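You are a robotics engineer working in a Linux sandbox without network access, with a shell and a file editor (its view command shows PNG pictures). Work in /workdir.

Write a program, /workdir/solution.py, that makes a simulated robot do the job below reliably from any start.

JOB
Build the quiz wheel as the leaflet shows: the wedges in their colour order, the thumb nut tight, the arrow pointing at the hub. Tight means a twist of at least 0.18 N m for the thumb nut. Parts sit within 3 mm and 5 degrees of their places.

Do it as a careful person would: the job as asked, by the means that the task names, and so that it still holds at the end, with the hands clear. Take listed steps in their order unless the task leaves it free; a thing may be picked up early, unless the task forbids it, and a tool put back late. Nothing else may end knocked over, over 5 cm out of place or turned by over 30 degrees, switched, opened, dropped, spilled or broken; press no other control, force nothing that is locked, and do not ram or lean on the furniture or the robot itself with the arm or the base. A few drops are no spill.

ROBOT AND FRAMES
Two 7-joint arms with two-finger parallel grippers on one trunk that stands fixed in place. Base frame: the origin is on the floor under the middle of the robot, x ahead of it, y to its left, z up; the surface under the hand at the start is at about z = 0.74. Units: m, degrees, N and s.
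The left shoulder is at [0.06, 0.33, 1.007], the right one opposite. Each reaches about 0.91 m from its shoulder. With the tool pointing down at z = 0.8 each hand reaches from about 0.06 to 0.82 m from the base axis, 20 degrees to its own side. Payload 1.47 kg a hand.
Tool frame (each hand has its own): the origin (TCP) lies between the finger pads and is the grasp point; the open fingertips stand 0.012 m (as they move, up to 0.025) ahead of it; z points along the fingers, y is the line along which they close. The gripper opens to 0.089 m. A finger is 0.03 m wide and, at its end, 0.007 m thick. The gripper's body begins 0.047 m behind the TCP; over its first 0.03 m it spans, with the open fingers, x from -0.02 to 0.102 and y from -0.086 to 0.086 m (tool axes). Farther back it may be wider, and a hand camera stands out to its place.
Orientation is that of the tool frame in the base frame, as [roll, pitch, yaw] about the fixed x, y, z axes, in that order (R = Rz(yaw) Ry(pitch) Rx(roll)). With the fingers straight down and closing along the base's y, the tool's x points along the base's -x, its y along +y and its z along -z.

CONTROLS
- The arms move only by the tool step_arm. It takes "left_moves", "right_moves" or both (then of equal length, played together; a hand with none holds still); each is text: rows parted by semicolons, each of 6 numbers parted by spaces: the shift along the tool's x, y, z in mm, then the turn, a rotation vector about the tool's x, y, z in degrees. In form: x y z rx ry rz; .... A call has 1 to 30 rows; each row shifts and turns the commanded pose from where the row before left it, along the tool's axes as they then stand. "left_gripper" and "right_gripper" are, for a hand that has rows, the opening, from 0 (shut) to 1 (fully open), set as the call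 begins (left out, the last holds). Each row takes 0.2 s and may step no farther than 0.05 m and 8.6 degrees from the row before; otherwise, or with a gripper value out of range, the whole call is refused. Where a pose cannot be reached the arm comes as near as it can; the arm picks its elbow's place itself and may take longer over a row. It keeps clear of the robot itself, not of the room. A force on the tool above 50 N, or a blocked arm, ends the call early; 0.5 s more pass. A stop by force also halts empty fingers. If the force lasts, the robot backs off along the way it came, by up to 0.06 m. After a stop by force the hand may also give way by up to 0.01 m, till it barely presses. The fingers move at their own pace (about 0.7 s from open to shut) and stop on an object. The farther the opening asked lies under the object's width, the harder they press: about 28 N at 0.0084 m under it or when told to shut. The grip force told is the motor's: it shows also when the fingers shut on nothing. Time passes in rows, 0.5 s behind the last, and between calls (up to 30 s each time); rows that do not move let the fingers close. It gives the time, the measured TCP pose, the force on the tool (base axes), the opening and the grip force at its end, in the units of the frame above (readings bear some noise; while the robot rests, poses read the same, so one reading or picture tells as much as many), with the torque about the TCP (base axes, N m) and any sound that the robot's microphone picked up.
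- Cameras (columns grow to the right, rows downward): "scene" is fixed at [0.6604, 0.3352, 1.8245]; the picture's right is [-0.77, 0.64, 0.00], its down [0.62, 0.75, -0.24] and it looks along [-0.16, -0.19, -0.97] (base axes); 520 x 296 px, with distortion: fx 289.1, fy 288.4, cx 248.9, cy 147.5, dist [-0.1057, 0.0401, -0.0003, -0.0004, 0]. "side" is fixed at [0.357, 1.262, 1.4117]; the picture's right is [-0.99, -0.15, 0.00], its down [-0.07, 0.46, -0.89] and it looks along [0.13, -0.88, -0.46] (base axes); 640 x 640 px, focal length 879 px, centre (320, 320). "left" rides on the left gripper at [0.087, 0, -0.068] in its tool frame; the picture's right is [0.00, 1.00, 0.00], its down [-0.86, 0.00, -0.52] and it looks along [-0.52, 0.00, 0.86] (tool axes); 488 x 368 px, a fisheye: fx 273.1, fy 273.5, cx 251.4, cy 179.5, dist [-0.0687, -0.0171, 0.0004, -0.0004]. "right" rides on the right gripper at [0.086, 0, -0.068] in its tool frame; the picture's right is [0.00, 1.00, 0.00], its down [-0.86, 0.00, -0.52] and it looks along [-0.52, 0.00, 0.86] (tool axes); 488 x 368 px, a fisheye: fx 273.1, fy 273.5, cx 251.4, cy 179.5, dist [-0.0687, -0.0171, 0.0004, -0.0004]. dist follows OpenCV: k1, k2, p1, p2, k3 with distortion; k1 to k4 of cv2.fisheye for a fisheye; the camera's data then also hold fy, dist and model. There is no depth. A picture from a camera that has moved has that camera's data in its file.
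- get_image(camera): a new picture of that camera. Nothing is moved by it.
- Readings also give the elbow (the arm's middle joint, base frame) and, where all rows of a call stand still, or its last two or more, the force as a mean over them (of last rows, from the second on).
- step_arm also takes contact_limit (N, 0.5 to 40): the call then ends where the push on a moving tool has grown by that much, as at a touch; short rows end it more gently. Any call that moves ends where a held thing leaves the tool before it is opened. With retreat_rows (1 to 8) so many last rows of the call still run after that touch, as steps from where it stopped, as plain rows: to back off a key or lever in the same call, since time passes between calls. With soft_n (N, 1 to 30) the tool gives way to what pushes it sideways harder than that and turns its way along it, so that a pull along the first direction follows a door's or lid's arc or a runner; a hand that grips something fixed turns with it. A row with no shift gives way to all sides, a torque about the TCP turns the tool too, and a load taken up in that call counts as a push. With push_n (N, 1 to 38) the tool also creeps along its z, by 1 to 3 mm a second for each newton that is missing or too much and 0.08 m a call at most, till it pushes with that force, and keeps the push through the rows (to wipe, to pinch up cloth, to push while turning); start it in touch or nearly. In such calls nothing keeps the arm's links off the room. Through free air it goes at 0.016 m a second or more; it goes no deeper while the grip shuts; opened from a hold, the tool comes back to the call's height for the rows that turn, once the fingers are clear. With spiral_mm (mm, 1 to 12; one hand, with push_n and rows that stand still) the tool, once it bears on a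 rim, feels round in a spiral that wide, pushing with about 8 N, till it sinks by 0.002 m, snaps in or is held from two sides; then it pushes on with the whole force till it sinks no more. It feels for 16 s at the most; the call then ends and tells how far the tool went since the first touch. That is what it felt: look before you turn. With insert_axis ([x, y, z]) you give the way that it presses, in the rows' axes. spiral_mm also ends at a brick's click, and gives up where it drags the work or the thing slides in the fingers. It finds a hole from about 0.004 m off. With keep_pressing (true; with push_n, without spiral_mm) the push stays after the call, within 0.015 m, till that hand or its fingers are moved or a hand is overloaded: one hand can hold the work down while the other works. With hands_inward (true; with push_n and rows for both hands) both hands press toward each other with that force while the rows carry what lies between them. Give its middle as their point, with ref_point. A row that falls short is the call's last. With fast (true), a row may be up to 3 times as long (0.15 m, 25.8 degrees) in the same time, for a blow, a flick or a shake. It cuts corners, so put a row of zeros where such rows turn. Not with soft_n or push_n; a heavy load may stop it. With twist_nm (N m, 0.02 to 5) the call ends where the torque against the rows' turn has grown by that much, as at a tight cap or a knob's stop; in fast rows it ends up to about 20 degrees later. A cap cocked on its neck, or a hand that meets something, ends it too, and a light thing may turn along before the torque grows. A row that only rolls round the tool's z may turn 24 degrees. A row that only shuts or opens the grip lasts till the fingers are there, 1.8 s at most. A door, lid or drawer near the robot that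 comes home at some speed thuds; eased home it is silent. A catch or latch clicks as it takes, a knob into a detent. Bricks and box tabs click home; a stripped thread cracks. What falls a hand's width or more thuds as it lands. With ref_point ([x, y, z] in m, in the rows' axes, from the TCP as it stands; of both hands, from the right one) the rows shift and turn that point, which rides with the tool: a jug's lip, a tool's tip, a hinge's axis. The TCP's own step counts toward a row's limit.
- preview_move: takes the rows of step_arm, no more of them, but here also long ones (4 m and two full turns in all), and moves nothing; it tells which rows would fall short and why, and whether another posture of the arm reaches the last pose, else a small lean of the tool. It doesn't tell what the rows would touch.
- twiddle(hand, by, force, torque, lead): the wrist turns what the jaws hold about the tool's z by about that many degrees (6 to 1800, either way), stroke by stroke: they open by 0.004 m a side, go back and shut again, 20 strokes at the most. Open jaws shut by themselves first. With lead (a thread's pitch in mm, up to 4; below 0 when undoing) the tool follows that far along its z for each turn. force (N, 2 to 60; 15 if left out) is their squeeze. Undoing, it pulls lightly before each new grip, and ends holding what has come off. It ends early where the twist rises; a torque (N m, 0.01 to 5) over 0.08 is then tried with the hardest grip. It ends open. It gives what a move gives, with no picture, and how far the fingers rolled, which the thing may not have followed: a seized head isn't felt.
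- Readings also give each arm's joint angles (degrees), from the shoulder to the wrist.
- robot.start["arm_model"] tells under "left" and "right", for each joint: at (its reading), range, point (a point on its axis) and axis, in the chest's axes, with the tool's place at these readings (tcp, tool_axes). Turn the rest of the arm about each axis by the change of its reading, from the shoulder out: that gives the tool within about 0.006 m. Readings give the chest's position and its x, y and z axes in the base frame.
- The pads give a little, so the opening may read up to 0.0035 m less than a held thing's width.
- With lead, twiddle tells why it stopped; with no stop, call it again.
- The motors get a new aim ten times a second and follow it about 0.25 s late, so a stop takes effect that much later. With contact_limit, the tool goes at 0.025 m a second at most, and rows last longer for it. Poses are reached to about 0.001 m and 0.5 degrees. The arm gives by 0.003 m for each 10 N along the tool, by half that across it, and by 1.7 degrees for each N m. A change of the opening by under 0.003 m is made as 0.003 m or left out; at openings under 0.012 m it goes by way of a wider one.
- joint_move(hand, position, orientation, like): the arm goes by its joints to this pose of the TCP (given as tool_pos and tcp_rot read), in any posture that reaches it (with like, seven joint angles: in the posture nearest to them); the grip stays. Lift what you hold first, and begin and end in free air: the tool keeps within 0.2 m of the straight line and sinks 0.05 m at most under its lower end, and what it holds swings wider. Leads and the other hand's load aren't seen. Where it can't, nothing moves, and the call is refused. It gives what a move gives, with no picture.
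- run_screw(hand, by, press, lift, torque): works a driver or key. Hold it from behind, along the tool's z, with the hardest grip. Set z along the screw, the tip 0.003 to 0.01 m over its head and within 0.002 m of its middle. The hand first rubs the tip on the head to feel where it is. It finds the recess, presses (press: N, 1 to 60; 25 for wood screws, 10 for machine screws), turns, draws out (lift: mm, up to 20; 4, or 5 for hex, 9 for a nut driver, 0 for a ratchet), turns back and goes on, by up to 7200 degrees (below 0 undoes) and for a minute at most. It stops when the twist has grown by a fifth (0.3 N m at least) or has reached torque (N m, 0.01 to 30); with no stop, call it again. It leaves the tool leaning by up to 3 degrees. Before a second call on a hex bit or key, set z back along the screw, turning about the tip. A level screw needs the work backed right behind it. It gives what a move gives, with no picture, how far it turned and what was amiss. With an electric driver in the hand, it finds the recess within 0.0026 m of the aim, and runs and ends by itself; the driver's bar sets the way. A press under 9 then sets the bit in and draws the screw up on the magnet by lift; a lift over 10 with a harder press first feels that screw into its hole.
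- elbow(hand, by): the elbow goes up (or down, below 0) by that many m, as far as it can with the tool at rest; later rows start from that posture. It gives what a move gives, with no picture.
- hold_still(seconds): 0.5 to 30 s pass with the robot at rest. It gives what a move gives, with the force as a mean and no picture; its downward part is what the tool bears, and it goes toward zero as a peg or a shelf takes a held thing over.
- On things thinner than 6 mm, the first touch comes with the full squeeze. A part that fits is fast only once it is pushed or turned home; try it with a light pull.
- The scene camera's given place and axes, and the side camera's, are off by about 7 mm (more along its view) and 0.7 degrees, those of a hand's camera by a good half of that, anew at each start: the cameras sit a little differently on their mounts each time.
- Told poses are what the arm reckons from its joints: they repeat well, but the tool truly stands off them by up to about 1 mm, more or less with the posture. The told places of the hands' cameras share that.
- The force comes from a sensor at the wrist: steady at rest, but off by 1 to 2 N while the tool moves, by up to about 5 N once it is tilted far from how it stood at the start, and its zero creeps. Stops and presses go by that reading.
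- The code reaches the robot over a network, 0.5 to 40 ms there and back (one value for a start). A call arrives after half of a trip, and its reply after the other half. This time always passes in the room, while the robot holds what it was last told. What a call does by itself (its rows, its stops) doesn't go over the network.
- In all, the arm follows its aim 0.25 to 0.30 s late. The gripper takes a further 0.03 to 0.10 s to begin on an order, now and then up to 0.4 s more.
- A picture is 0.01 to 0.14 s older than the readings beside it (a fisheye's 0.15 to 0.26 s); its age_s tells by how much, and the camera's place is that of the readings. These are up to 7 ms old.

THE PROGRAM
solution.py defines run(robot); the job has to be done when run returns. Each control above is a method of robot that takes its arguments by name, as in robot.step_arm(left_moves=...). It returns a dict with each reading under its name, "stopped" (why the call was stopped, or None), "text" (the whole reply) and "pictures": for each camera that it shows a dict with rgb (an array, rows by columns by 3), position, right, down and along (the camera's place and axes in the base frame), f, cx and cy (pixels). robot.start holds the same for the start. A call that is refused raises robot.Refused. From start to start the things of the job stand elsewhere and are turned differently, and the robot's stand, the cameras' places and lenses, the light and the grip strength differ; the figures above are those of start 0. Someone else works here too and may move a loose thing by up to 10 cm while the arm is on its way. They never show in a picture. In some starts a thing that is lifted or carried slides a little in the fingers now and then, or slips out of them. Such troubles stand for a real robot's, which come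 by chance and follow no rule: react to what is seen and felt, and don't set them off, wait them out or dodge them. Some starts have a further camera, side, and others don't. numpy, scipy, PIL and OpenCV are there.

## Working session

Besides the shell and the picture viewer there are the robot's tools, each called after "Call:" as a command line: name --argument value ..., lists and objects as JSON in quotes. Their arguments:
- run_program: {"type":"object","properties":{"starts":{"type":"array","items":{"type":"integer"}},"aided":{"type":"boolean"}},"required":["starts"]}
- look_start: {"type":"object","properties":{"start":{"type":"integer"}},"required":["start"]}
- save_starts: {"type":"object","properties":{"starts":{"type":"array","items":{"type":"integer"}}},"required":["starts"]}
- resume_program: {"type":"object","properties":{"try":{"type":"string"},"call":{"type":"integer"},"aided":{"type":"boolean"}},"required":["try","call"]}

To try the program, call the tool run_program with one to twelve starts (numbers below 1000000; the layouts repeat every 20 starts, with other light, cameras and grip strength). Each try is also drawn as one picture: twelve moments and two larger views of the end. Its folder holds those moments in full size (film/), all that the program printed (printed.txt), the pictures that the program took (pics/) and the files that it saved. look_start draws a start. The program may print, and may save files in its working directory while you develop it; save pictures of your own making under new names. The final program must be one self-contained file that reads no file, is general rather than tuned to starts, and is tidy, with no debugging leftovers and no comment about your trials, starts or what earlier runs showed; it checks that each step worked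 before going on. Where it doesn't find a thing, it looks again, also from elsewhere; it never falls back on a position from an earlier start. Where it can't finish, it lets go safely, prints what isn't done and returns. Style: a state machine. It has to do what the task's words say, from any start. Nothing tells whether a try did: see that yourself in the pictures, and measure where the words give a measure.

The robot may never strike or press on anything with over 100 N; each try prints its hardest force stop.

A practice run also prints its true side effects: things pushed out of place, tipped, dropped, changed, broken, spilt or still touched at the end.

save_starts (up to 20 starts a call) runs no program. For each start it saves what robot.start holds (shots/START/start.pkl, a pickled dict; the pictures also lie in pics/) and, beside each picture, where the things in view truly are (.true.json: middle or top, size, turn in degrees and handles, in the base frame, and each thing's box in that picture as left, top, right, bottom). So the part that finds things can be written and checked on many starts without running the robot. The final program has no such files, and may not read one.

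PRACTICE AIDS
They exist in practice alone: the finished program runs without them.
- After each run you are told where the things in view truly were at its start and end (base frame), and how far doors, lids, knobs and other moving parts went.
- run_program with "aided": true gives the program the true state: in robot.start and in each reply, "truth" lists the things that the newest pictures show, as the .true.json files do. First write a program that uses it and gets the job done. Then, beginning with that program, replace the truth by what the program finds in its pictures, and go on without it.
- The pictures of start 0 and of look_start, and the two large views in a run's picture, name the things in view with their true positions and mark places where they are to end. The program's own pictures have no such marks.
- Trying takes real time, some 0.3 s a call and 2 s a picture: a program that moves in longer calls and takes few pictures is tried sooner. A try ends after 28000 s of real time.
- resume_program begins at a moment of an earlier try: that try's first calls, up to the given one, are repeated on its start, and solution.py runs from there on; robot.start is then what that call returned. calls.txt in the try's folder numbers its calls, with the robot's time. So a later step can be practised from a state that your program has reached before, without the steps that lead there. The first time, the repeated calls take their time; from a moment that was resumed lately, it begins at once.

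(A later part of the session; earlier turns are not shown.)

```bash
cd /workdir && cat src/a_geom.py src/b_arm.py src/c_view.py
```

```text
import enum
import functools
import itertools

import cv2
import numpy as np
from scipy import ndimage
from scipy.spatial import cKDTree
from scipy.spatial.transform import Rotation

X, Y, Z = np.eye(3)


# ---------------------------------------------------------------- geometry

def unit(v):
    return v / np.maximum(np.linalg.norm(v, axis=-1, keepdims=True), 1e-12)


def spin(vector):
    """Rotation matrix of a rotation vector in radians."""
    return cv2.Rodrigues(np.asarray(vector, float))[0]


def turn(axis, degrees):
    return spin(np.asarray(axis) * np.radians(degrees))


def spin_of(matrix):
    return Rotation.from_matrix(matrix).as_rotvec()


def align(a, b):
    """The least rotation that takes direction a to direction b."""
    normal = np.cross(a, b)
    if np.linalg.norm(normal) < 1e-9 and a @ b < 0:
        return turn(unit(np.cross(a, [0.36, 0.48, 0.8])), 180)
    return spin(unit(normal) * np.arctan2(np.linalg.norm(normal), a @ b))


def angle_between(a, b):
    return np.degrees(np.arctan2(np.linalg.norm(np.cross(a, b)), a @ b))


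def heading(v):
    return np.degrees(np.arctan2(v[1], v[0]))


def along(degrees):
    return turn(Z, degrees)[:, 0]


def wrap(degrees, period=360):
    return (degrees + period / 2) % period - period / 2


def flat_distance(a, b):
    return np.linalg.norm((np.asarray(a) - np.asarray(b))[..., :2], axis=-1)


class Pose:
    """A rigid placement: position p, and axes as the columns of R."""

    def __init__(self, p=(0, 0, 0), R=np.eye(3)):
        self.p = np.array(p, float)
        self.R = np.array(R, float)

    def __matmul__(self, other):
        return Pose(self.p + self.R @ other.p, self.R @ other.R)

    def __call__(self, points):
        return np.asarray(points) @ self.R.T + self.p

    def inverse(self):
        return Pose(-self.R.T @ self.p, self.R.T)

    def shifted(self, by):
        return Pose(self.p + by, self.R)

    def nudged(self, step):
        """Shifted by step[:3] and turned about its origin by step[3:], in the outer axes."""
        return Pose(self.p + step[:3], spin(step[3:6]) @ self.R)

    def levelled(self):
        return Pose(self.p, turn(Z, self.yaw))

    def toward(self, other, share):
        return Pose(self.p + share * (other.p - self.p),
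                    self.R @ spin(share * spin_of(self.R.T @ other.R)))

    def gap(self, other):
        """Distance in metres and angle in degrees to another pose."""
        return (np.linalg.norm(self.p - other.p),
                np.degrees(np.linalg.norm(spin_of(self.R.T @ other.R))))

    @property
    def yaw(self):
        return heading(self.R[:, 0])

    @property
    def tilt(self):
        return angle_between(self.R[:, 2], Z)


def circle(radius, count=48):
    angles = np.arange(count) * 2 * np.pi / count
    return radius * np.c_[np.cos(angles), np.sin(angles)]


def rectangle(x0, x1, y0, y1):
    return np.array([[x0, y0], [x1, y0], [x1, y1], [x0, y1]])


class Prism:
    """A convex outline (anticlockwise) drawn out along z, with sample points on its edges."""

    def __init__(self, outline, z0, z1, step=0.002, hole=False):
        outline = np.asarray(outline, float)
        n = len(outline)
        sides = np.roll(outline, -1, 0) - outline
        outward = unit(np.c_[sides[:, 1], -sides[:, 0], np.zeros(n)])
        self.hole, self.height = hole, z1 - z0
        self.normals = np.vstack([outward, Z, -Z])
        self.offsets = np.r_[(outward[:, :2] * outline).sum(1), z1, -z0]
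        self.corners = np.vstack([np.c_[outline, np.full(n, z)] for z in (z0, z1)])
        rows = []
        for i in range(n):
            j = (i + 1) % n
            low, high = self.corners[i], self.corners[n + i]
            for a, b, faces in ((high, self.corners[n + j], (i, n)),
                                (low, self.corners[j], (i, n + 1)),
                                (low, high, (i, (i - 1) % n))):
                count = max(1, round(np.linalg.norm(b - a) / step))
                rows += [np.r_[a + (b - a) * (k + 0.5) / count, unit(b - a), faces]
                         for k in range(count)]
        rows = np.array(rows)
        self.points, self.tangents = rows[:, :3], rows[:, 3:6]
        self.faces = rows[:, 6:].astype(int)
        self.bulge = unit(self.normals[self.faces].sum(1))
        self.on_top = self.faces[:, 1] == n
        self.upright = self.faces[:, 1] < n

    def entry(self, eye, points):
        """Where the rays from eye (0) through the points (1) enter; inf where they miss."""
        rate = (points - eye) @ self.normals.T
        rate[np.abs(rate) < 1e-12] = 1e-12
        t = (self.offsets - self.normals @ eye) / rate
        enter = np.where(rate < 0, t, 0).max(1)
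        leave = np.where(rate > 0, t, np.inf).min(1)
        return np.where(enter < leave, enter, np.inf)

    def depth(self, points):
        """How far inside the points are; negative outside."""
        return (self.offsets - points @ self.normals.T).min(-1)


# ---------------------------------------------------------------- the arms

class Setback(Exception):
    """A step did not work out; the state machine may try it again."""


FULL_OPENING = 0.089
STILL = "0 0 0 0 0 0"
FELL_SHORT = "the arm fell short"
DOWN = np.diag([1.0, -1.0, -1.0])
CAMERA_PLACE = np.array([0.087, 0.0, -0.068])
LINE_OF_SIGHT = turn(Y, -24) @ Z        # clear of the fingers, near the picture's middle


def hand_axes(yaw, lean=0.0):
    """Fingers down with the camera toward yaw; lean swings the fingertips that way too."""
    return turn(Z, yaw) @ DOWN @ turn(Y, lean)


class Rig:
    """The robot and its newest readings."""

    def __init__(self, robot):
        self.robot, self.reading = robot, robot.start

    def call(self, control, **arguments):
        try:
            self.reading = getattr(self.robot, control)(**arguments)
        except self.robot.Refused as refusal:
            raise Setback(f"{control} was refused: {refusal}") from refusal
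        return self.reading.get("stopped") or ""


class Arm:
    """One arm: its kinematics, its moves and its camera."""

    def __init__(self, rig, hand):
        self.rig, self.hand, self.camera = rig, hand, Camera()
        start = rig.robot.start
        model = start["arm_model"][hand]
        chest = Pose(start["chest position"], np.array(start["chest axes"]).T)
        self.zero, self.limits = np.array(model["at"]), np.array(model["range"])
        self.pivots = chest(model["point"])
        self.axes = unit(np.array(model["axis"]) @ chest.R.T)
        self.zero_tool = chest @ Pose(model["tcp"], np.array(model["tool_axes"]).T)
        self.shoulder = self.pivots[0]
        self.side = np.sign(self.shoulder[1])
        self.resync()

    def read(self, name):
        return np.array(self.rig.reading[f"{self.hand}_{name}"], float)

    @property
    def tool(self):
        axes = Rotation.from_euler("xyz", self.read("tcp_rot"), degrees=True).as_matrix()
        return Pose(self.read("tool_pos"), axes)

    @property
    def width(self):
        return float(self.read("grip_width"))

    def bearing(self, point):
        return heading(np.asarray(point) - self.shoulder)

    def forward(self, joints):
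        link, pivots, axes = Pose(), [], []
        for pivot, axis, change in zip(self.pivots, self.axes, joints - self.zero):
            pivots.append(link(pivot))
            axes.append(link.R @ axis)
            rotation = turn(axis, change)
            link = link @ Pose(pivot - rotation @ pivot, rotation)
        return link @ self.zero_tool, np.array(pivots), np.array(axes)

    def posture(self, goal):
        """Elbow-up joint angles for a tool pose, or None if it is out of easy reach."""
        first = -self.side * self.bearing(goal.p)
        joints = np.array([first, 10, 5, 110, 0, 60, self.side * self.roll(goal)], float)
        low, high = self.limits.T.copy()
        low[3], low[6], high[6] = 32, -400, 400
        for count in range(60):
            tool, pivots, axes = self.forward(joints)
            error = np.r_[goal.p - tool.p, 0.3 * spin_of(goal.R @ tool.R.T)]
            if np.linalg.norm(error) < 5e-4 and count > 5:
                joints[6] = wrap(joints[6])
                easy = abs(joints[2]) < 75 and joints[5] > 15 and abs(joints[6]) < 155
                return joints if easy else None
            jacobian = np.vstack([np.cross(axes, tool.p - pivots).T, 0.3 * axes.T])
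            if joints[3] >= high[3] and count > 5:
                jacobian[:, 3] = 0
            inverse = jacobian.T @ np.linalg.inv(jacobian @ jacobian.T + 1e-4 * np.eye(6))
            step = np.degrees(inverse @ error)
            joints = np.clip(joints + step * min(1, 20 / np.abs(step).max()), low, high)
        return None

    def roll(self, pose):
        """How far the camera is turned from pointing away from the shoulder."""
        upright = align(pose.R[:, 2], -Z) @ pose.R
        return wrap(heading(upright[:, 0]) - self.bearing(pose.p))

    def line(self, start, goal, step):
        """Poses along a straight line, rolling the way round that the last joint allows."""
        leans = [spin_of(align(-Z, pose.R[:, 2])) for pose in (start, goal)]
        yaws = [self.bearing(pose.p) + self.roll(pose) for pose in (start, goal)]
        if start.gap(goal)[1] < 20:
            yaws[1] = yaws[0] + wrap(yaws[1] - yaws[0])
        degrees = abs(yaws[1] - yaws[0]) + np.degrees(np.linalg.norm(leans[1] - leans[0]))
        count = int(max(1, np.ceil(start.gap(goal)[0] / step), np.ceil(degrees / 8)))
        return [Pose(start.p + s * (goal.p - start.p),
                     spin(leans[0] + s * (leans[1] - leans[0]))
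                     @ hand_axes(yaws[0] + s * (yaws[1] - yaws[0])))
                for s in np.arange(1, count + 1) / count]

    def vantage(self, spot, distance, roll=0.0, lean=0.0):
        """A pose from which the camera sees the spot from that distance. The hand tilts in
        toward the shoulder or out as it must, to stay within reach."""
        bearing, inward = self.bearing(spot), 30 * ramp(flat_distance(spot, self.shoulder), 0.40, 0.18)
        for tilt in sorted(range(-40, 41, 5), key=abs):
            axes = turn(along(bearing + 90), inward + tilt) @ hand_axes(bearing + roll, lean)
            pose = Pose(spot - axes @ (CAMERA_PLACE + distance * LINE_OF_SIGHT), axes)
            if self.posture(pose) is not None:
                return pose
        raise Setback(f"the {self.hand} hand cannot look at {np.round(spot, 2)}")

    def resync(self):
        """Take the measured pose for the commanded one."""
        self.aim, self.samples = self.tool, 1

    def step(self, rows, opening=None, **options):
        arguments = {f"{self.hand}_moves": ";".join(rows), **options}
        if opening is not None:
            arguments[f"{self.hand}_gripper"] = float(np.clip(opening / FULL_OPENING, 0, 1))
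        return self.rig.call("step_arm", **arguments)

    def follow(self, poses, opening=None, **options):
        """Go through the poses. Gives the reason if the robot stopped on the way."""
        for first in range(0, len(poses), 28):
            rows = []
            for pose in poses[first:first + 28]:
                move = self.aim.inverse() @ pose
                rows.append(" ".join(f"{value:.4f}" for value in
                                     np.r_[move.p * 1000, np.degrees(spin_of(move.R))]))
                self.aim = pose
            stopped = self.step(rows + [STILL], opening, **options)
            distance, angle = self.aim.gap(self.tool)
            if stopped or distance > 0.004 or angle > 2.5:
                self.resync()
                return stopped or FELL_SHORT
            if distance > 0.0015:
                self.samples = 0
            if np.linalg.norm(self.read("force")) < 4:
                self.samples = min(self.samples + 1, 5)
                self.aim = self.aim.toward(self.tool, 1 / self.samples)
        return ""

    def route(self, goals, step):
        """Poses along straight lines from goal to goal."""
        poses = [self.aim]
        for goal in goals:
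            if goal is goals[-1] or max(poses[-1].gap(goal)) > 1e-5:
                poses += self.line(poses[-1], goal, step)
        return poses[1:]

    def go(self, *goals, opening=None, step=0.035):
        """Move through free air. An arm that only fell short gets a second try."""
        stopped = self.follow(self.route(goals, step), opening)
        if stopped == FELL_SHORT and self.aim.gap(goals[-1])[0] < 0.02:
            stopped = self.follow(self.route(goals[-1:], step))
        if stopped:
            raise Setback(f"{self.hand} hand: {stopped}")

    def settle(self, goal):
        """Go to a nearby pose, and make up for what the arm lands off it."""
        self.go(goal, step=0.01)
        for _ in range(2):
            if flat_distance(self.tool.p, goal.p) > 0.0003:
                self.go(self.aim.shifted((goal.p - self.tool.p) * [1, 1, 0]))

    def feel(self, *goals, force=4, step=0.002):
        """Move slowly till the hand meets something; tells whether it did."""
        return bool(self.follow(self.route(goals, step), contact_limit=force))

    def set_opening(self, opening):
        self.step([STILL] * 3, opening)

    def swing_to(self, goal):
        """Go by the joints, high above the table, into the elbow-up posture."""
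        orientation = Rotation.from_matrix(goal.R).as_euler("xyz", degrees=True)
        stopped = self.rig.call("joint_move", hand=self.hand, position=goal.p.tolist(),
                                orientation=orientation.tolist(),
                                like=self.posture(goal).tolist())
        self.resync()
        if stopped:
            raise Setback(f"{self.hand} arm: {stopped}")

    def look(self):
        self.rig.call("hold_still", seconds=0.5)
        picture = self.rig.robot.get_image(camera=self.hand)["pictures"][self.hand]
        return View(picture, self.camera, self.tool, self.width)


# ---------------------------------------------------------------- pictures

class Camera:
    """What is learned about a hand camera: the error of its mount and its colour cast."""

    def __init__(self):
        self.error = np.zeros(6)
        self.gain = np.ones(3)


def finger_tip(width):
    """How far the fingertips stand ahead of the TCP at this opening."""
    return np.sqrt(0.055 ** 2 - (width / 2 - 0.009) ** 2) - 0.030


def finger_blocks(width):
    """The room that fingers and gripper body take up in the hand camera's picture."""
    inner, tip = width / 2, finger_tip(width)
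    spans = [(0.0165, inner - 0.0005, inner + 0.009, tip + 0.0015),
             (0.0185, inner - 0.0005, inner + 0.018, tip - 0.019),
             (0.021, max(inner - 0.02, 0.0), inner + 0.04, tip - 0.048)]
    blocks = [Prism(rectangle(-x, x, *sorted((side * y0, side * y1))), -0.1, z, step=1)
              for x, y0, y1, z in spans for side in (-1, 1)]
    return blocks + [Prism(rectangle(-0.04, 0.04, -0.06, 0.06), -0.1, -0.046, step=1)]


class View:
    """One picture of a fisheye hand camera, with the hand's pose and opening. The camera's
    place is reckoned from the hand's, so that what is seen can be reached as it is seen."""

    def __init__(self, picture, camera, tool, width):
        self.camera, self.tool = camera, tool
        self.raw = picture["rgb"].astype(np.float32)
        axes = np.c_[picture["right"], picture["down"], picture["along"]]
        self.told = Pose(tool(CAMERA_PLACE), Rotation.from_matrix(axes).as_matrix())
        self.focal = np.array([picture["f"], picture.get("fy", picture["f"])])
        self.centre = np.array([picture["cx"], picture["cy"]])
        self.dist = np.r_[np.asarray(picture["dist"], float)[3::-1], 1.0]
        self.fingers = finger_blocks(width)
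        self.maps = {}

    @property
    def pose(self):
        return self.told @ Pose().nudged(self.camera.error)

    def project(self, points, pose=None):
        pose = pose or self.pose
        local = (np.asarray(points) - pose.p) @ pose.R
        radius = np.maximum(np.hypot(local[..., 0], local[..., 1]), 1e-9)
        theta = np.minimum(np.arctan2(radius, local[..., 2]), 1.5)
        bent = theta * np.polyval(self.dist, theta ** 2)
        return local[..., :2] * (bent / radius)[..., None] * self.focal + self.centre

    def rays(self, pixels):
        offset = (np.asarray(pixels, float) - self.centre) / self.focal
        table = np.linspace(0, 1.4, 400)
        theta = np.interp(np.linalg.norm(offset, axis=-1),
                          table * np.polyval(self.dist, table ** 2), table)[..., None]
        return np.concatenate([unit(offset) * np.sin(theta), np.cos(theta)], -1) @ self.pose.R.T

    def on_plane(self, pixels, height):
        rays, eye = self.rays(pixels), self.pose.p
        return eye + rays * (height - eye[2]) / np.minimum(rays[..., 2:], -1e-3)

    def sees(self, points, margin=4):
        """Which points lie in the picture and are not behind the hand itself."""
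        pixels = self.project(points)
        size = np.array(self.raw.shape[1::-1])
        good = ((pixels > margin) & (pixels < size - 1 - margin)).all(1)
        good &= np.linalg.norm((pixels - self.centre) / self.focal, axis=1) < 0.86
        to_tool = self.tool.inverse()
        eye, local = to_tool(self.pose.p), to_tool(points)
        for block in self.fingers:
            good &= block.entry(eye, local) > 1
        return good

    def map(self, name):
        """The white-balanced picture ("rgb"), or how much each pixel shows a named colour."""
        if name not in self.maps:
            if name == "rgb":
                self.maps[name] = self.raw * self.camera.gain.astype(np.float32)
            else:
                self.maps[name] = colour_score(self.map("rgb"), name)
        return self.maps[name]

    def sample(self, name, pixels):
        image = self.map(name)
        pixels = np.asarray(pixels, np.float32)
        if pixels.size == 0:
            return np.zeros(pixels.shape[:-1] + image.shape[2:], np.float32)
        grid = pixels if pixels.ndim == 3 else pixels[None]
        values = cv2.remap(image, grid, None, cv2.INTER_LINEAR, borderMode=cv2.BORDER_REPLICATE)
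        return values if pixels.ndim == 3 else values[0]
```

```bash
cd /workdir && cat src/d_fit.py src/e_parts.py src/h_bench.py
```

```text
# ---------------------------------------------------------------- fitting shapes to pictures

# Hue, the hue's half width, and the saturations between which a colour fades in.
COLOURS = {"red": (358, 13, 0.35, 0.6), "yellow": (47, 8, 0.6, 0.8), "green": (130, 35, 0.25, 0.5),
           "blue": (224, 22, 0.3, 0.55), "wood": (36, 14, 0.1, 0.25)}


def ramp(value, low, high):
    return np.clip((value - low) / (high - low), 0, 1)


def colour_score(rgb, name):
    """From 0 to 1, how well each pixel shows the named colour."""
    hsv = cv2.cvtColor(cv2.GaussianBlur(rgb, (0, 0), 0.6), cv2.COLOR_RGB2HSV)
    hue, saturation, value = np.moveaxis(hsv, -1, 0)
    if name == "black":
        score = ramp(value, 85, 55) * ramp(saturation * value, 28, 16)
    elif name == "pale":
        score = ramp(value, 35, 60) * ramp(saturation, 0.28, 0.16)
    elif name == "steel":
        score = np.maximum(ramp(value, 140, 110), ramp(saturation, 0.28, 0.16))
    elif name == "orange":
        score = (ramp(saturation * (1 - hue / 60), 0.33, 0.42) * ramp(hue, 9, 14)
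                 * ramp(value, 15, 35))
    else:
        middle, spread, low, high = COLOURS[name]
        score = (ramp(np.abs(wrap(hue - middle)), spread + 3, spread - 3)
                 * ramp(saturation, low, high) * ramp(value, 15, 35))
    return score.astype(np.float32)


class Shape:
    """A part as prisms. Its colour helps to tell its edges from others: by "outline" only
    those against the background count, by "top" those of its top faces, by "all" both.
    The edges show so far inside the true ones as trim tells."""

    def __init__(self, prisms, colour, edges, caps=(), trim=0.0):
        self.prisms, self.colour, self.edges, self.caps, self.trim = prisms, colour, edges, caps, trim
        self.solids = [prism for prism in prisms if not prism.hole] + list(caps)
        self.cloud = np.vstack([part for solid in self.solids
                                for part in (solid.corners, solid.points[~solid.upright])])

    @property
    def members(self):
        return [(self, Pose())]

    def using(self, edges, trim=0.0):
        return Shape(self.prisms, self.colour, edges, self.caps, trim)

    def entry(self, pose, eye, points):
        back = pose.inverse()
        return np.min([solid.entry(back(eye), back(points)) for solid in self.solids], 0)

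    def corners(self, pose):
        return pose(np.vstack([solid.corners for solid in self.solids]))

    def contour(self, pose, view, others=()):
        """Visible edge points in the shape's own frame, with their pixels and outward normals."""
        eye = pose.inverse()(view.pose.p)
        found = []
        for prism in self.prisms:
            ahead = (prism.normals @ eye - prism.offsets)[prism.faces]
            facing = ahead > 0
            outline = facing.sum(1) == 1
            sight = np.linalg.norm(prism.points - eye, axis=1)
            side_pixels = view.focal[0] * prism.height * ahead[:, 0] / sight ** 2
            rim = prism.on_top & facing[:, 1]
            if prism.hole:
                keep = rim
            elif self.edges == "outline":
                keep = outline
            else:
                keep = rim & ((side_pixels < 0.4) | (side_pixels > 4))
                if self.edges == "all":
                    keep |= outline & ~rim & (side_pixels > 0.4) | outline & prism.upright
            points, tangents = prism.points[keep], prism.tangents[keep]
            across = unit(np.cross(tangents, points - eye))
            side = np.where(outline[:, None], prism.bulge, prism.normals[prism.faces[:, 0]])
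            if prism.hole:
                side = -prism.normals[prism.faces[:, 0]]
            across *= np.where((across * side[keep]).sum(1) < 0, -1, 1)[:, None]
            free = np.ones(len(points), bool)
            for solid in self.solids:
                if solid is not prism and not prism.hole:
                    limit = np.inf if self.edges == "outline" else 0.995
                    for shift in (-0.0012, 0.0012):
                        free &= solid.entry(eye, points + shift * across) >= limit
            found.append(np.c_[points - self.trim * across, tangents, across][free])
        found = np.vstack(found)
        world = pose(found[:, :3])
        if len(found):
            free = view.sees(world)
            for shape, where in others:
                free &= shape.entry(where, view.pose.p, world) > 0.995
            found, world = found[free], world[free]
        pixels = view.project(world)
        tangent = view.project(world + 1e-4 * found[:, 3:6] @ pose.R.T) - pixels
        across = view.project(world + 1e-4 * found[:, 6:9] @ pose.R.T) - pixels
        normals = unit(tangent[:, ::-1] * [1, -1])
        normals *= np.sign((normals * across).sum(1))[:, None]
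        return found[:, :3], pixels, normals


class Group:
    """Shapes at fixed places in one frame, to be fitted as a whole."""

    def __init__(self, members):
        self.members = members


def find_edges(view, shape, pixels, normals, reach):
    """Offset of the likeliest edge along each normal, in pixels, and how clear it is."""
    steps = np.arange(-reach - 3, reach + 3.1, 0.5)
    lines = pixels[:, None] + steps[None, :, None] * normals[:, None]
    aside = normals[:, None, ::-1] * [1, -1]
    profile = sum(view.sample("rgb", lines + k * aside) for k in (-1, 0, 1)) / 3
    slope = ndimage.gaussian_filter1d(profile, 1.4, axis=1, order=1) * 2
    level = ndimage.gaussian_filter1d(profile.max(2), 3, axis=1)
    strength = np.linalg.norm(slope, axis=2) * np.sqrt(120 / (level + 20))
    colour = view.sample(shape.colour, lines)
    inside, outside = colour[:, 2:-10], colour[:, 10:-2]
    if shape.edges == "outline":
        gate = np.maximum(inside, colour[:, :-12]) * (1 - np.minimum(outside, colour[:, 12:]))
    else:
        gate = np.maximum(inside, 0.6 * (shape.edges == "all")) * (1 - 0.5 * outside)
    middle, before, after = strength[:, 6:-6], strength[:, 5:-7], strength[:, 7:-5]
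    clearness = (middle >= before) * (middle > after) * gate * np.sqrt(middle)
    best = np.argmax(clearness * np.exp(-0.5 * (steps[6:-6] / reach) ** 2), 1)
    pick = np.arange(len(pixels)), best
    bend = np.minimum(before[pick] - 2 * middle[pick] + after[pick], -1e-6)
    offset = steps[6:-6][best] + np.clip(0.25 * (before[pick] - after[pick]) / bend, -0.25, 0.25)
    return offset, ramp(clearness[pick], 0.7, 2.0)


class Fit:
    """A fitted pose, and the share of the shape's visible edges that the pictures bear out."""

    def __init__(self, pose, support, count):
        self.pose, self.support, self.count = pose, support, count


def match_edges(shape, pose, views, reach, others):
    matches, members = [], shape.members
    for view, (member, place) in itertools.product(views, members):
        around = [(other, pose @ where) for other, where in members if where is not place]
        points, pixels, normals = member.contour(pose @ place, view, around + list(others))
        if len(points):
            offset, weight = find_edges(view, member, pixels, normals, reach)
            matches.append((view, place(points), pixels + offset[:, None] * normals, normals, weight))
    return matches


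def solve(residuals, weights, start, prior, spread, scale):
    """Robust Gauss-Newton steps on residuals(x), with x drawn toward prior by spread."""
    x = np.array(start, float)
    base = residuals(x)
    jacobian = np.stack([(residuals(x + 1e-6 * e) - base) / 1e-6 for e in np.eye(len(x))], 1)
    stiffness = 1 / np.asarray(spread, float) ** 2
    step = np.zeros(len(x))
    for _ in range(5):
        w = weights / (1 + ((base + jacobian @ step) / scale) ** 2) ** 2 / max(scale, 1) ** 2
        step = -np.linalg.solve(jacobian.T @ (w[:, None] * jacobian) + np.diag(stiffness),
                                jacobian.T @ (w * base) + stiffness * (x - prior))
    return x + step


def fit_shape(shape, guess, views, spread, reaches=(8, 5, 3, 2, 2), others=(), axes=np.eye(3)):
    """Move a shape from guess till its edges meet those in the views. spread holds how far
    it may be off: metres along the three axes, then degrees about them."""
    spread = np.r_[spread[:3], np.radians(spread[3:]), 0.15]
    x = np.zeros(7)

    def placed(v):
        return guess.nudged(np.r_[axes @ v[:3], axes @ v[3:6]])

    for reach in reaches:
        matches = match_edges(shape, placed(x), views, reach, others)
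        if not matches:
            return Fit(guess, 0.0, 0)

        def residuals(v):
            pose = placed(v)
            return np.concatenate([((view.project(pose(points)) - seen) * normals).sum(1) + v[6]
                                   for view, points, seen, normals, _ in matches])

        weights = np.concatenate([match[4] for match in matches])
        x = solve(residuals, weights, x, np.zeros(7), spread, reach / 2)
    near = weights * ramp(np.abs(residuals(x)), 1.4, 0.7)
    return Fit(placed(x), near.mean(), len(near))


def calibrate(camera, views, shape, guess):
    """Find the camera's mount error together with the pose of a level shape that stands
    still in all the views. Gives that pose and its support."""
    spread = np.r_[[0.004] * 3, [0.008] * 3, 0.02, 0.02, 0.01, 0.2, 0.2]
    x = np.r_[camera.error, np.zeros(5)]

    def placed(v):
        return guess.nudged(np.r_[v[6:9], 0, 0, v[9]])

    def residuals(v):
        mount, pose = Pose().nudged(v[:6]), placed(v)
        return np.concatenate([
            ((view.project(pose(points), view.told @ mount) - seen) * normals).sum(1) + v[10]
            for view, points, seen, normals, _ in matches])

    for reach in (14, 10, 7, 5, 3, 2, 2):
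        matches = match_edges(shape, placed(x), views, reach, ())
        weights = np.concatenate([match[4] for match in matches])
        x = solve(residuals, weights, x, np.zeros(len(x)), spread, reach / 2)
        camera.error = x[:6]
    return placed(x), (weights * ramp(np.abs(residuals(x)), 1.4, 0.7)).mean()


# ---------------------------------------------------------------- the parts

def ring(radius, bore, height, colour, edges):
    """A ring whose origin is the middle of its underside."""
    return Shape([Prism(circle(radius, 40), 0, height), Prism(circle(bore, 20), 0, height, hole=True)],
                 colour, edges)


def wedge_outline():
    inner, outer, gap, half = 0.021, 0.095, 0.00038, np.radians(22.5)
    arc = np.linspace(-1, 1, 9) * (half - np.arcsin(gap / outer))
    y = inner * np.tan(half) - gap / np.cos(half)
    outline = np.vstack([[inner, -y], outer * np.c_[np.cos(arc), np.sin(arc)], [inner, y]])
    return outline - [KNOB_RADIUS, 0]


WEDGE_ORDER = ("green", "red", "yellow", "blue") * 2    # anticlockwise, from the arrow's left

BASE_HEIGHT = 0.022
SHOULDER_HEIGHT, STUD_HEIGHT = 0.0425, 0.0615           # of the axle, above the base
SOCKET_DISTANCE, SOCKET_DEPTH = 0.122, 0.018
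BOARD_HEIGHT = 0.012
COLLAR_HEIGHT, DISC_HEIGHT, NUT_HEIGHT = 0.012, 0.009, 0.016
DISH_FLOOR, DISH_RIM, HUB_HEIGHT = 0.005, 0.012, 0.030
KNOB_RADIUS = 0.0495                                    # from the axle to a seated wedge's knob
WEDGE_HEIGHT, KNOB_HEIGHT = 0.010, 0.026
HEAD_BOTTOM, ARROW_HEIGHT = 0.0623, 0.074

# The base's origin is at the axle's foot, with x toward the socket.
BASE_OUTLINE = rectangle(-0.115, 0.145, -0.085, 0.085)
BASE = Shape([Prism(BASE_OUTLINE, -BASE_HEIGHT, 0, step=0.004),
              Prism(rectangle(-0.006, 0.006, -0.006, 0.006) + [SOCKET_DISTANCE, 0], -0.01, 0,
                    hole=True)],
             "wood", "top", caps=[Prism(circle(0.007, 12), 0, STUD_HEIGHT)])
# The parts board's origin is the middle of its top; its pegs and holder stand along -x.
BOARD_OUTLINE = rectangle(-0.150, 0.150, -0.152, 0.152)
BOARD = Shape([Prism(BOARD_OUTLINE, -BOARD_HEIGHT, 0, step=0.006)], "wood", "top")
PEGS = Shape([Prism(circle(0.003, 8) + [-0.118, y], 0, 0.006) for y in (0.110, 0.040, -0.030)],
             "wood", "top")
HOLDER_PLACE = Pose([-0.118, -0.115, 0.024])
HOLDER = Shape([Prism(rectangle(-0.014, 0.014, -0.014, 0.014), -0.024, 0),
                Prism(rectangle(-0.0063, 0.0063, -0.0063, 0.0063), -0.02, 0, hole=True)], "wood", "top")
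# The leaflet's origin is the middle of its lower edge, with x up its face.
LEAFLET = Shape([Prism(rectangle(0, 0.32, -0.3, 0.3), -0.1, 0, step=0.02)], None, None)
COLLAR = ring(0.015, 0.0073, COLLAR_HEIGHT, "pale", "top")
DISC = ring(0.0229, 0.0046, DISC_HEIGHT, "steel", "top")
NUT = Shape([Prism(circle(0.0156, 40), 0.004, NUT_HEIGHT),
             Prism(circle(0.004, 16), 0, NUT_HEIGHT, hole=True)], "orange", "all")
DISH = Shape([Prism(circle(0.0998, 120), 0, DISH_RIM, step=0.005)], "black", "outline",
             caps=[Prism(circle(0.020, 20), 0, HUB_HEIGHT)])
# A wedge's origin is under its knob, with x toward its rim.
WEDGES = {colour: Shape([Prism(wedge_outline(), 0, WEDGE_HEIGHT, step=0.0025)], colour, "outline",
                        caps=[Prism(circle(0.0068, 12), WEDGE_HEIGHT, KNOB_HEIGHT)])
          for colour in WEDGE_ORDER}
# The arrow's origin is the foot of its post, with x toward its point.
HEAD_OUTLINE = np.array([[-7, -13.6], [6.5, -13.6], [41.4, 0], [6.5, 13.6], [-7, 13.6]]) / 1000
ARROW = Shape([Prism(rectangle(-0.006, 0.006, -0.006, 0.006), 0, HEAD_BOTTOM),
               Prism(HEAD_OUTLINE, HEAD_BOTTOM, ARROW_HEIGHT)], "orange", "outline")


def wedge(number):
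    return WEDGES[WEDGE_ORDER[number]]


# ---------------------------------------------------------------- what is on the table

class Part:
    """A kind of part: its shape, its finder, the support that a close look has to give it,
    and the ways to grip it."""

    def __init__(self, name, shape, find, sure, grips):
        self.name, self.shape, self.find, self.sure, self.grips = name, shape, find, sure, grips
        self.is_wedge = shape in WEDGES.values()
        bevel = 0.0004 * (shape in (COLLAR, DISC, NUT))
        self.as_held = shape if self.is_wedge else shape.using("all", bevel)


class Held:
    """The part in a hand, with its pose in the tool frame and the pose it was taken from."""

    def __init__(self, part, grip, origin):
        self.part, self.grip, self.pose, self.origin = part, grip, grip.in_hand, origin


class Bench:
    """What is known about the table. Each arm keeps its own pose of the base, as the two
    reckon their places a little differently; assembled parts are kept relative to it."""

    SLAB = Shape([Prism(rectangle(-1, 1, -1, 1), -0.3, 0, step=9)], None, None)

    def __init__(self):
        self.table, self.middle, self.board = 0.74, None, None
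        self.bases = {}     # arm: the base's pose
        self.loose = {}     # part: the poses in which such parts lie about
        self.fallen = {}    # part: the spot over which it left the fingers
        self.built = {}     # part: its place on the base
        self.wheel = {}     # number in the colour order: that wedge's place on the base

    def move_base(self, arm, pose):
        move = pose @ self.bases[arm].inverse()
        self.bases = {each: (move @ base).levelled() for each, base in self.bases.items()}

    def assembly(self, arm):
        placed = ([(part.shape, place) for part, place in self.built.items()]
                  + [(wedge(number), place) for number, place in self.wheel.items()])
        return [(shape, self.bases[arm] @ place) for shape, place in placed]

    def landmark(self):
        """The base, with the dish if that is on it."""
        dish = [(DISH.using("top"), place) for part, place in self.built.items() if part.shape is DISH]
        return Group([(BASE.using("all"), Pose())] + dish)

    def slot(self, number):
        """The place for a wedge: the free arc is shared among those that are still to come."""
        angle = 45 * (number + 1)
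        if self.wheel:
            back = next(k for k in range(1, 9) if (number - k) % 8 in self.wheel)
            ahead = next(k for k in range(1, 9) if (number + k) % 8 in self.wheel)
            first, last = (heading(self.wheel[k % 8](0.02 * X)) for k in (number - back, number + ahead))
            angle = first + back * (45 + wrap(last - first - 45 * (back + ahead)) / (back + ahead))
        return Pose(R=turn(Z, angle)) @ Pose([KNOB_RADIUS, 0, COLLAR_HEIGHT + DISH_FLOOR])

    def holder(self):
        return [(HOLDER, self.board @ HOLDER_PLACE)] if self.board else []

    def lying(self, skip=None):
        return [(part.shape, pose) for part, poses in self.loose.items()
                for pose in poses if pose is not skip]

    def fixtures(self):
        """The table, and the leaflet that leans back just behind the middle of the work."""
        return [(self.SLAB, Pose(self.table * Z)), (LEAFLET, Pose(self.middle + 0.17 * X, turn(Y, -59)))]

    def obstacles(self, arm, skip=None):
        things = self.fixtures() + [(BASE, self.bases[arm])]
        if self.board:
            things += [(BOARD, self.board), (PEGS, self.board)] + self.holder()
        return things + self.assembly(arm) + self.lying(skip)

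    def grounded(self, shape, pose):
        """The pose, raised a little if it would have the part sunk in the table or the board."""
        ground = self.fixtures()[:1] + [(BOARD, self.board)] * bool(self.board)
        for rise in np.arange(0, 0.0031, 0.0005):
            if all(clearance(shape, pose.shifted(rise * Z), *thing) > -0.0005 for thing in ground):
                return pose.shifted(rise * Z)
        return pose

    def is_built(self, arm, part, pose):
        return any(shape is part.shape and np.linalg.norm(where.p - pose.p) < 0.012
                   for shape, where in self.assembly(arm))


def catalogue(bench):
    """The parts by name."""
    def rings(shape):
        return lambda views: find_rings(views, bench.table, shape)

    def wedges(colour):
        return lambda views: find_wedges(views, bench.table, colour)

    def arrow(views):
        return find_arrow(views, bench.table,
                          bench.holder() + [thing for thing in bench.lying() if thing[0] is NUT])

    def dish(views):
        return find_dish(views, bench.table)

    parts = [Part("collar", COLLAR, rings(COLLAR), 0.65, round_grips(0.030, (0.002, 0.005), 48)),
             Part("dish", DISH, dish, 0.7, round_grips(0.040, (0.012,))),
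             Part("disc", DISC, rings(DISC), 0.55, round_grips(0.046, (0.0016, 0.004), 36)),
             Part("nut", NUT, rings(NUT), 0.7, round_grips(0.0315, (0.005, 0.008))),
             Part("arrow", ARROW, arrow, 0.72, head_grips() + post_grips() + moving_grips())]
    parts += [Part(f"{colour} wedge", WEDGES[colour], wedges(colour), 0.72, knob_grips())
              for colour in WEDGES]
    return {part.name: part for part in parts}
```

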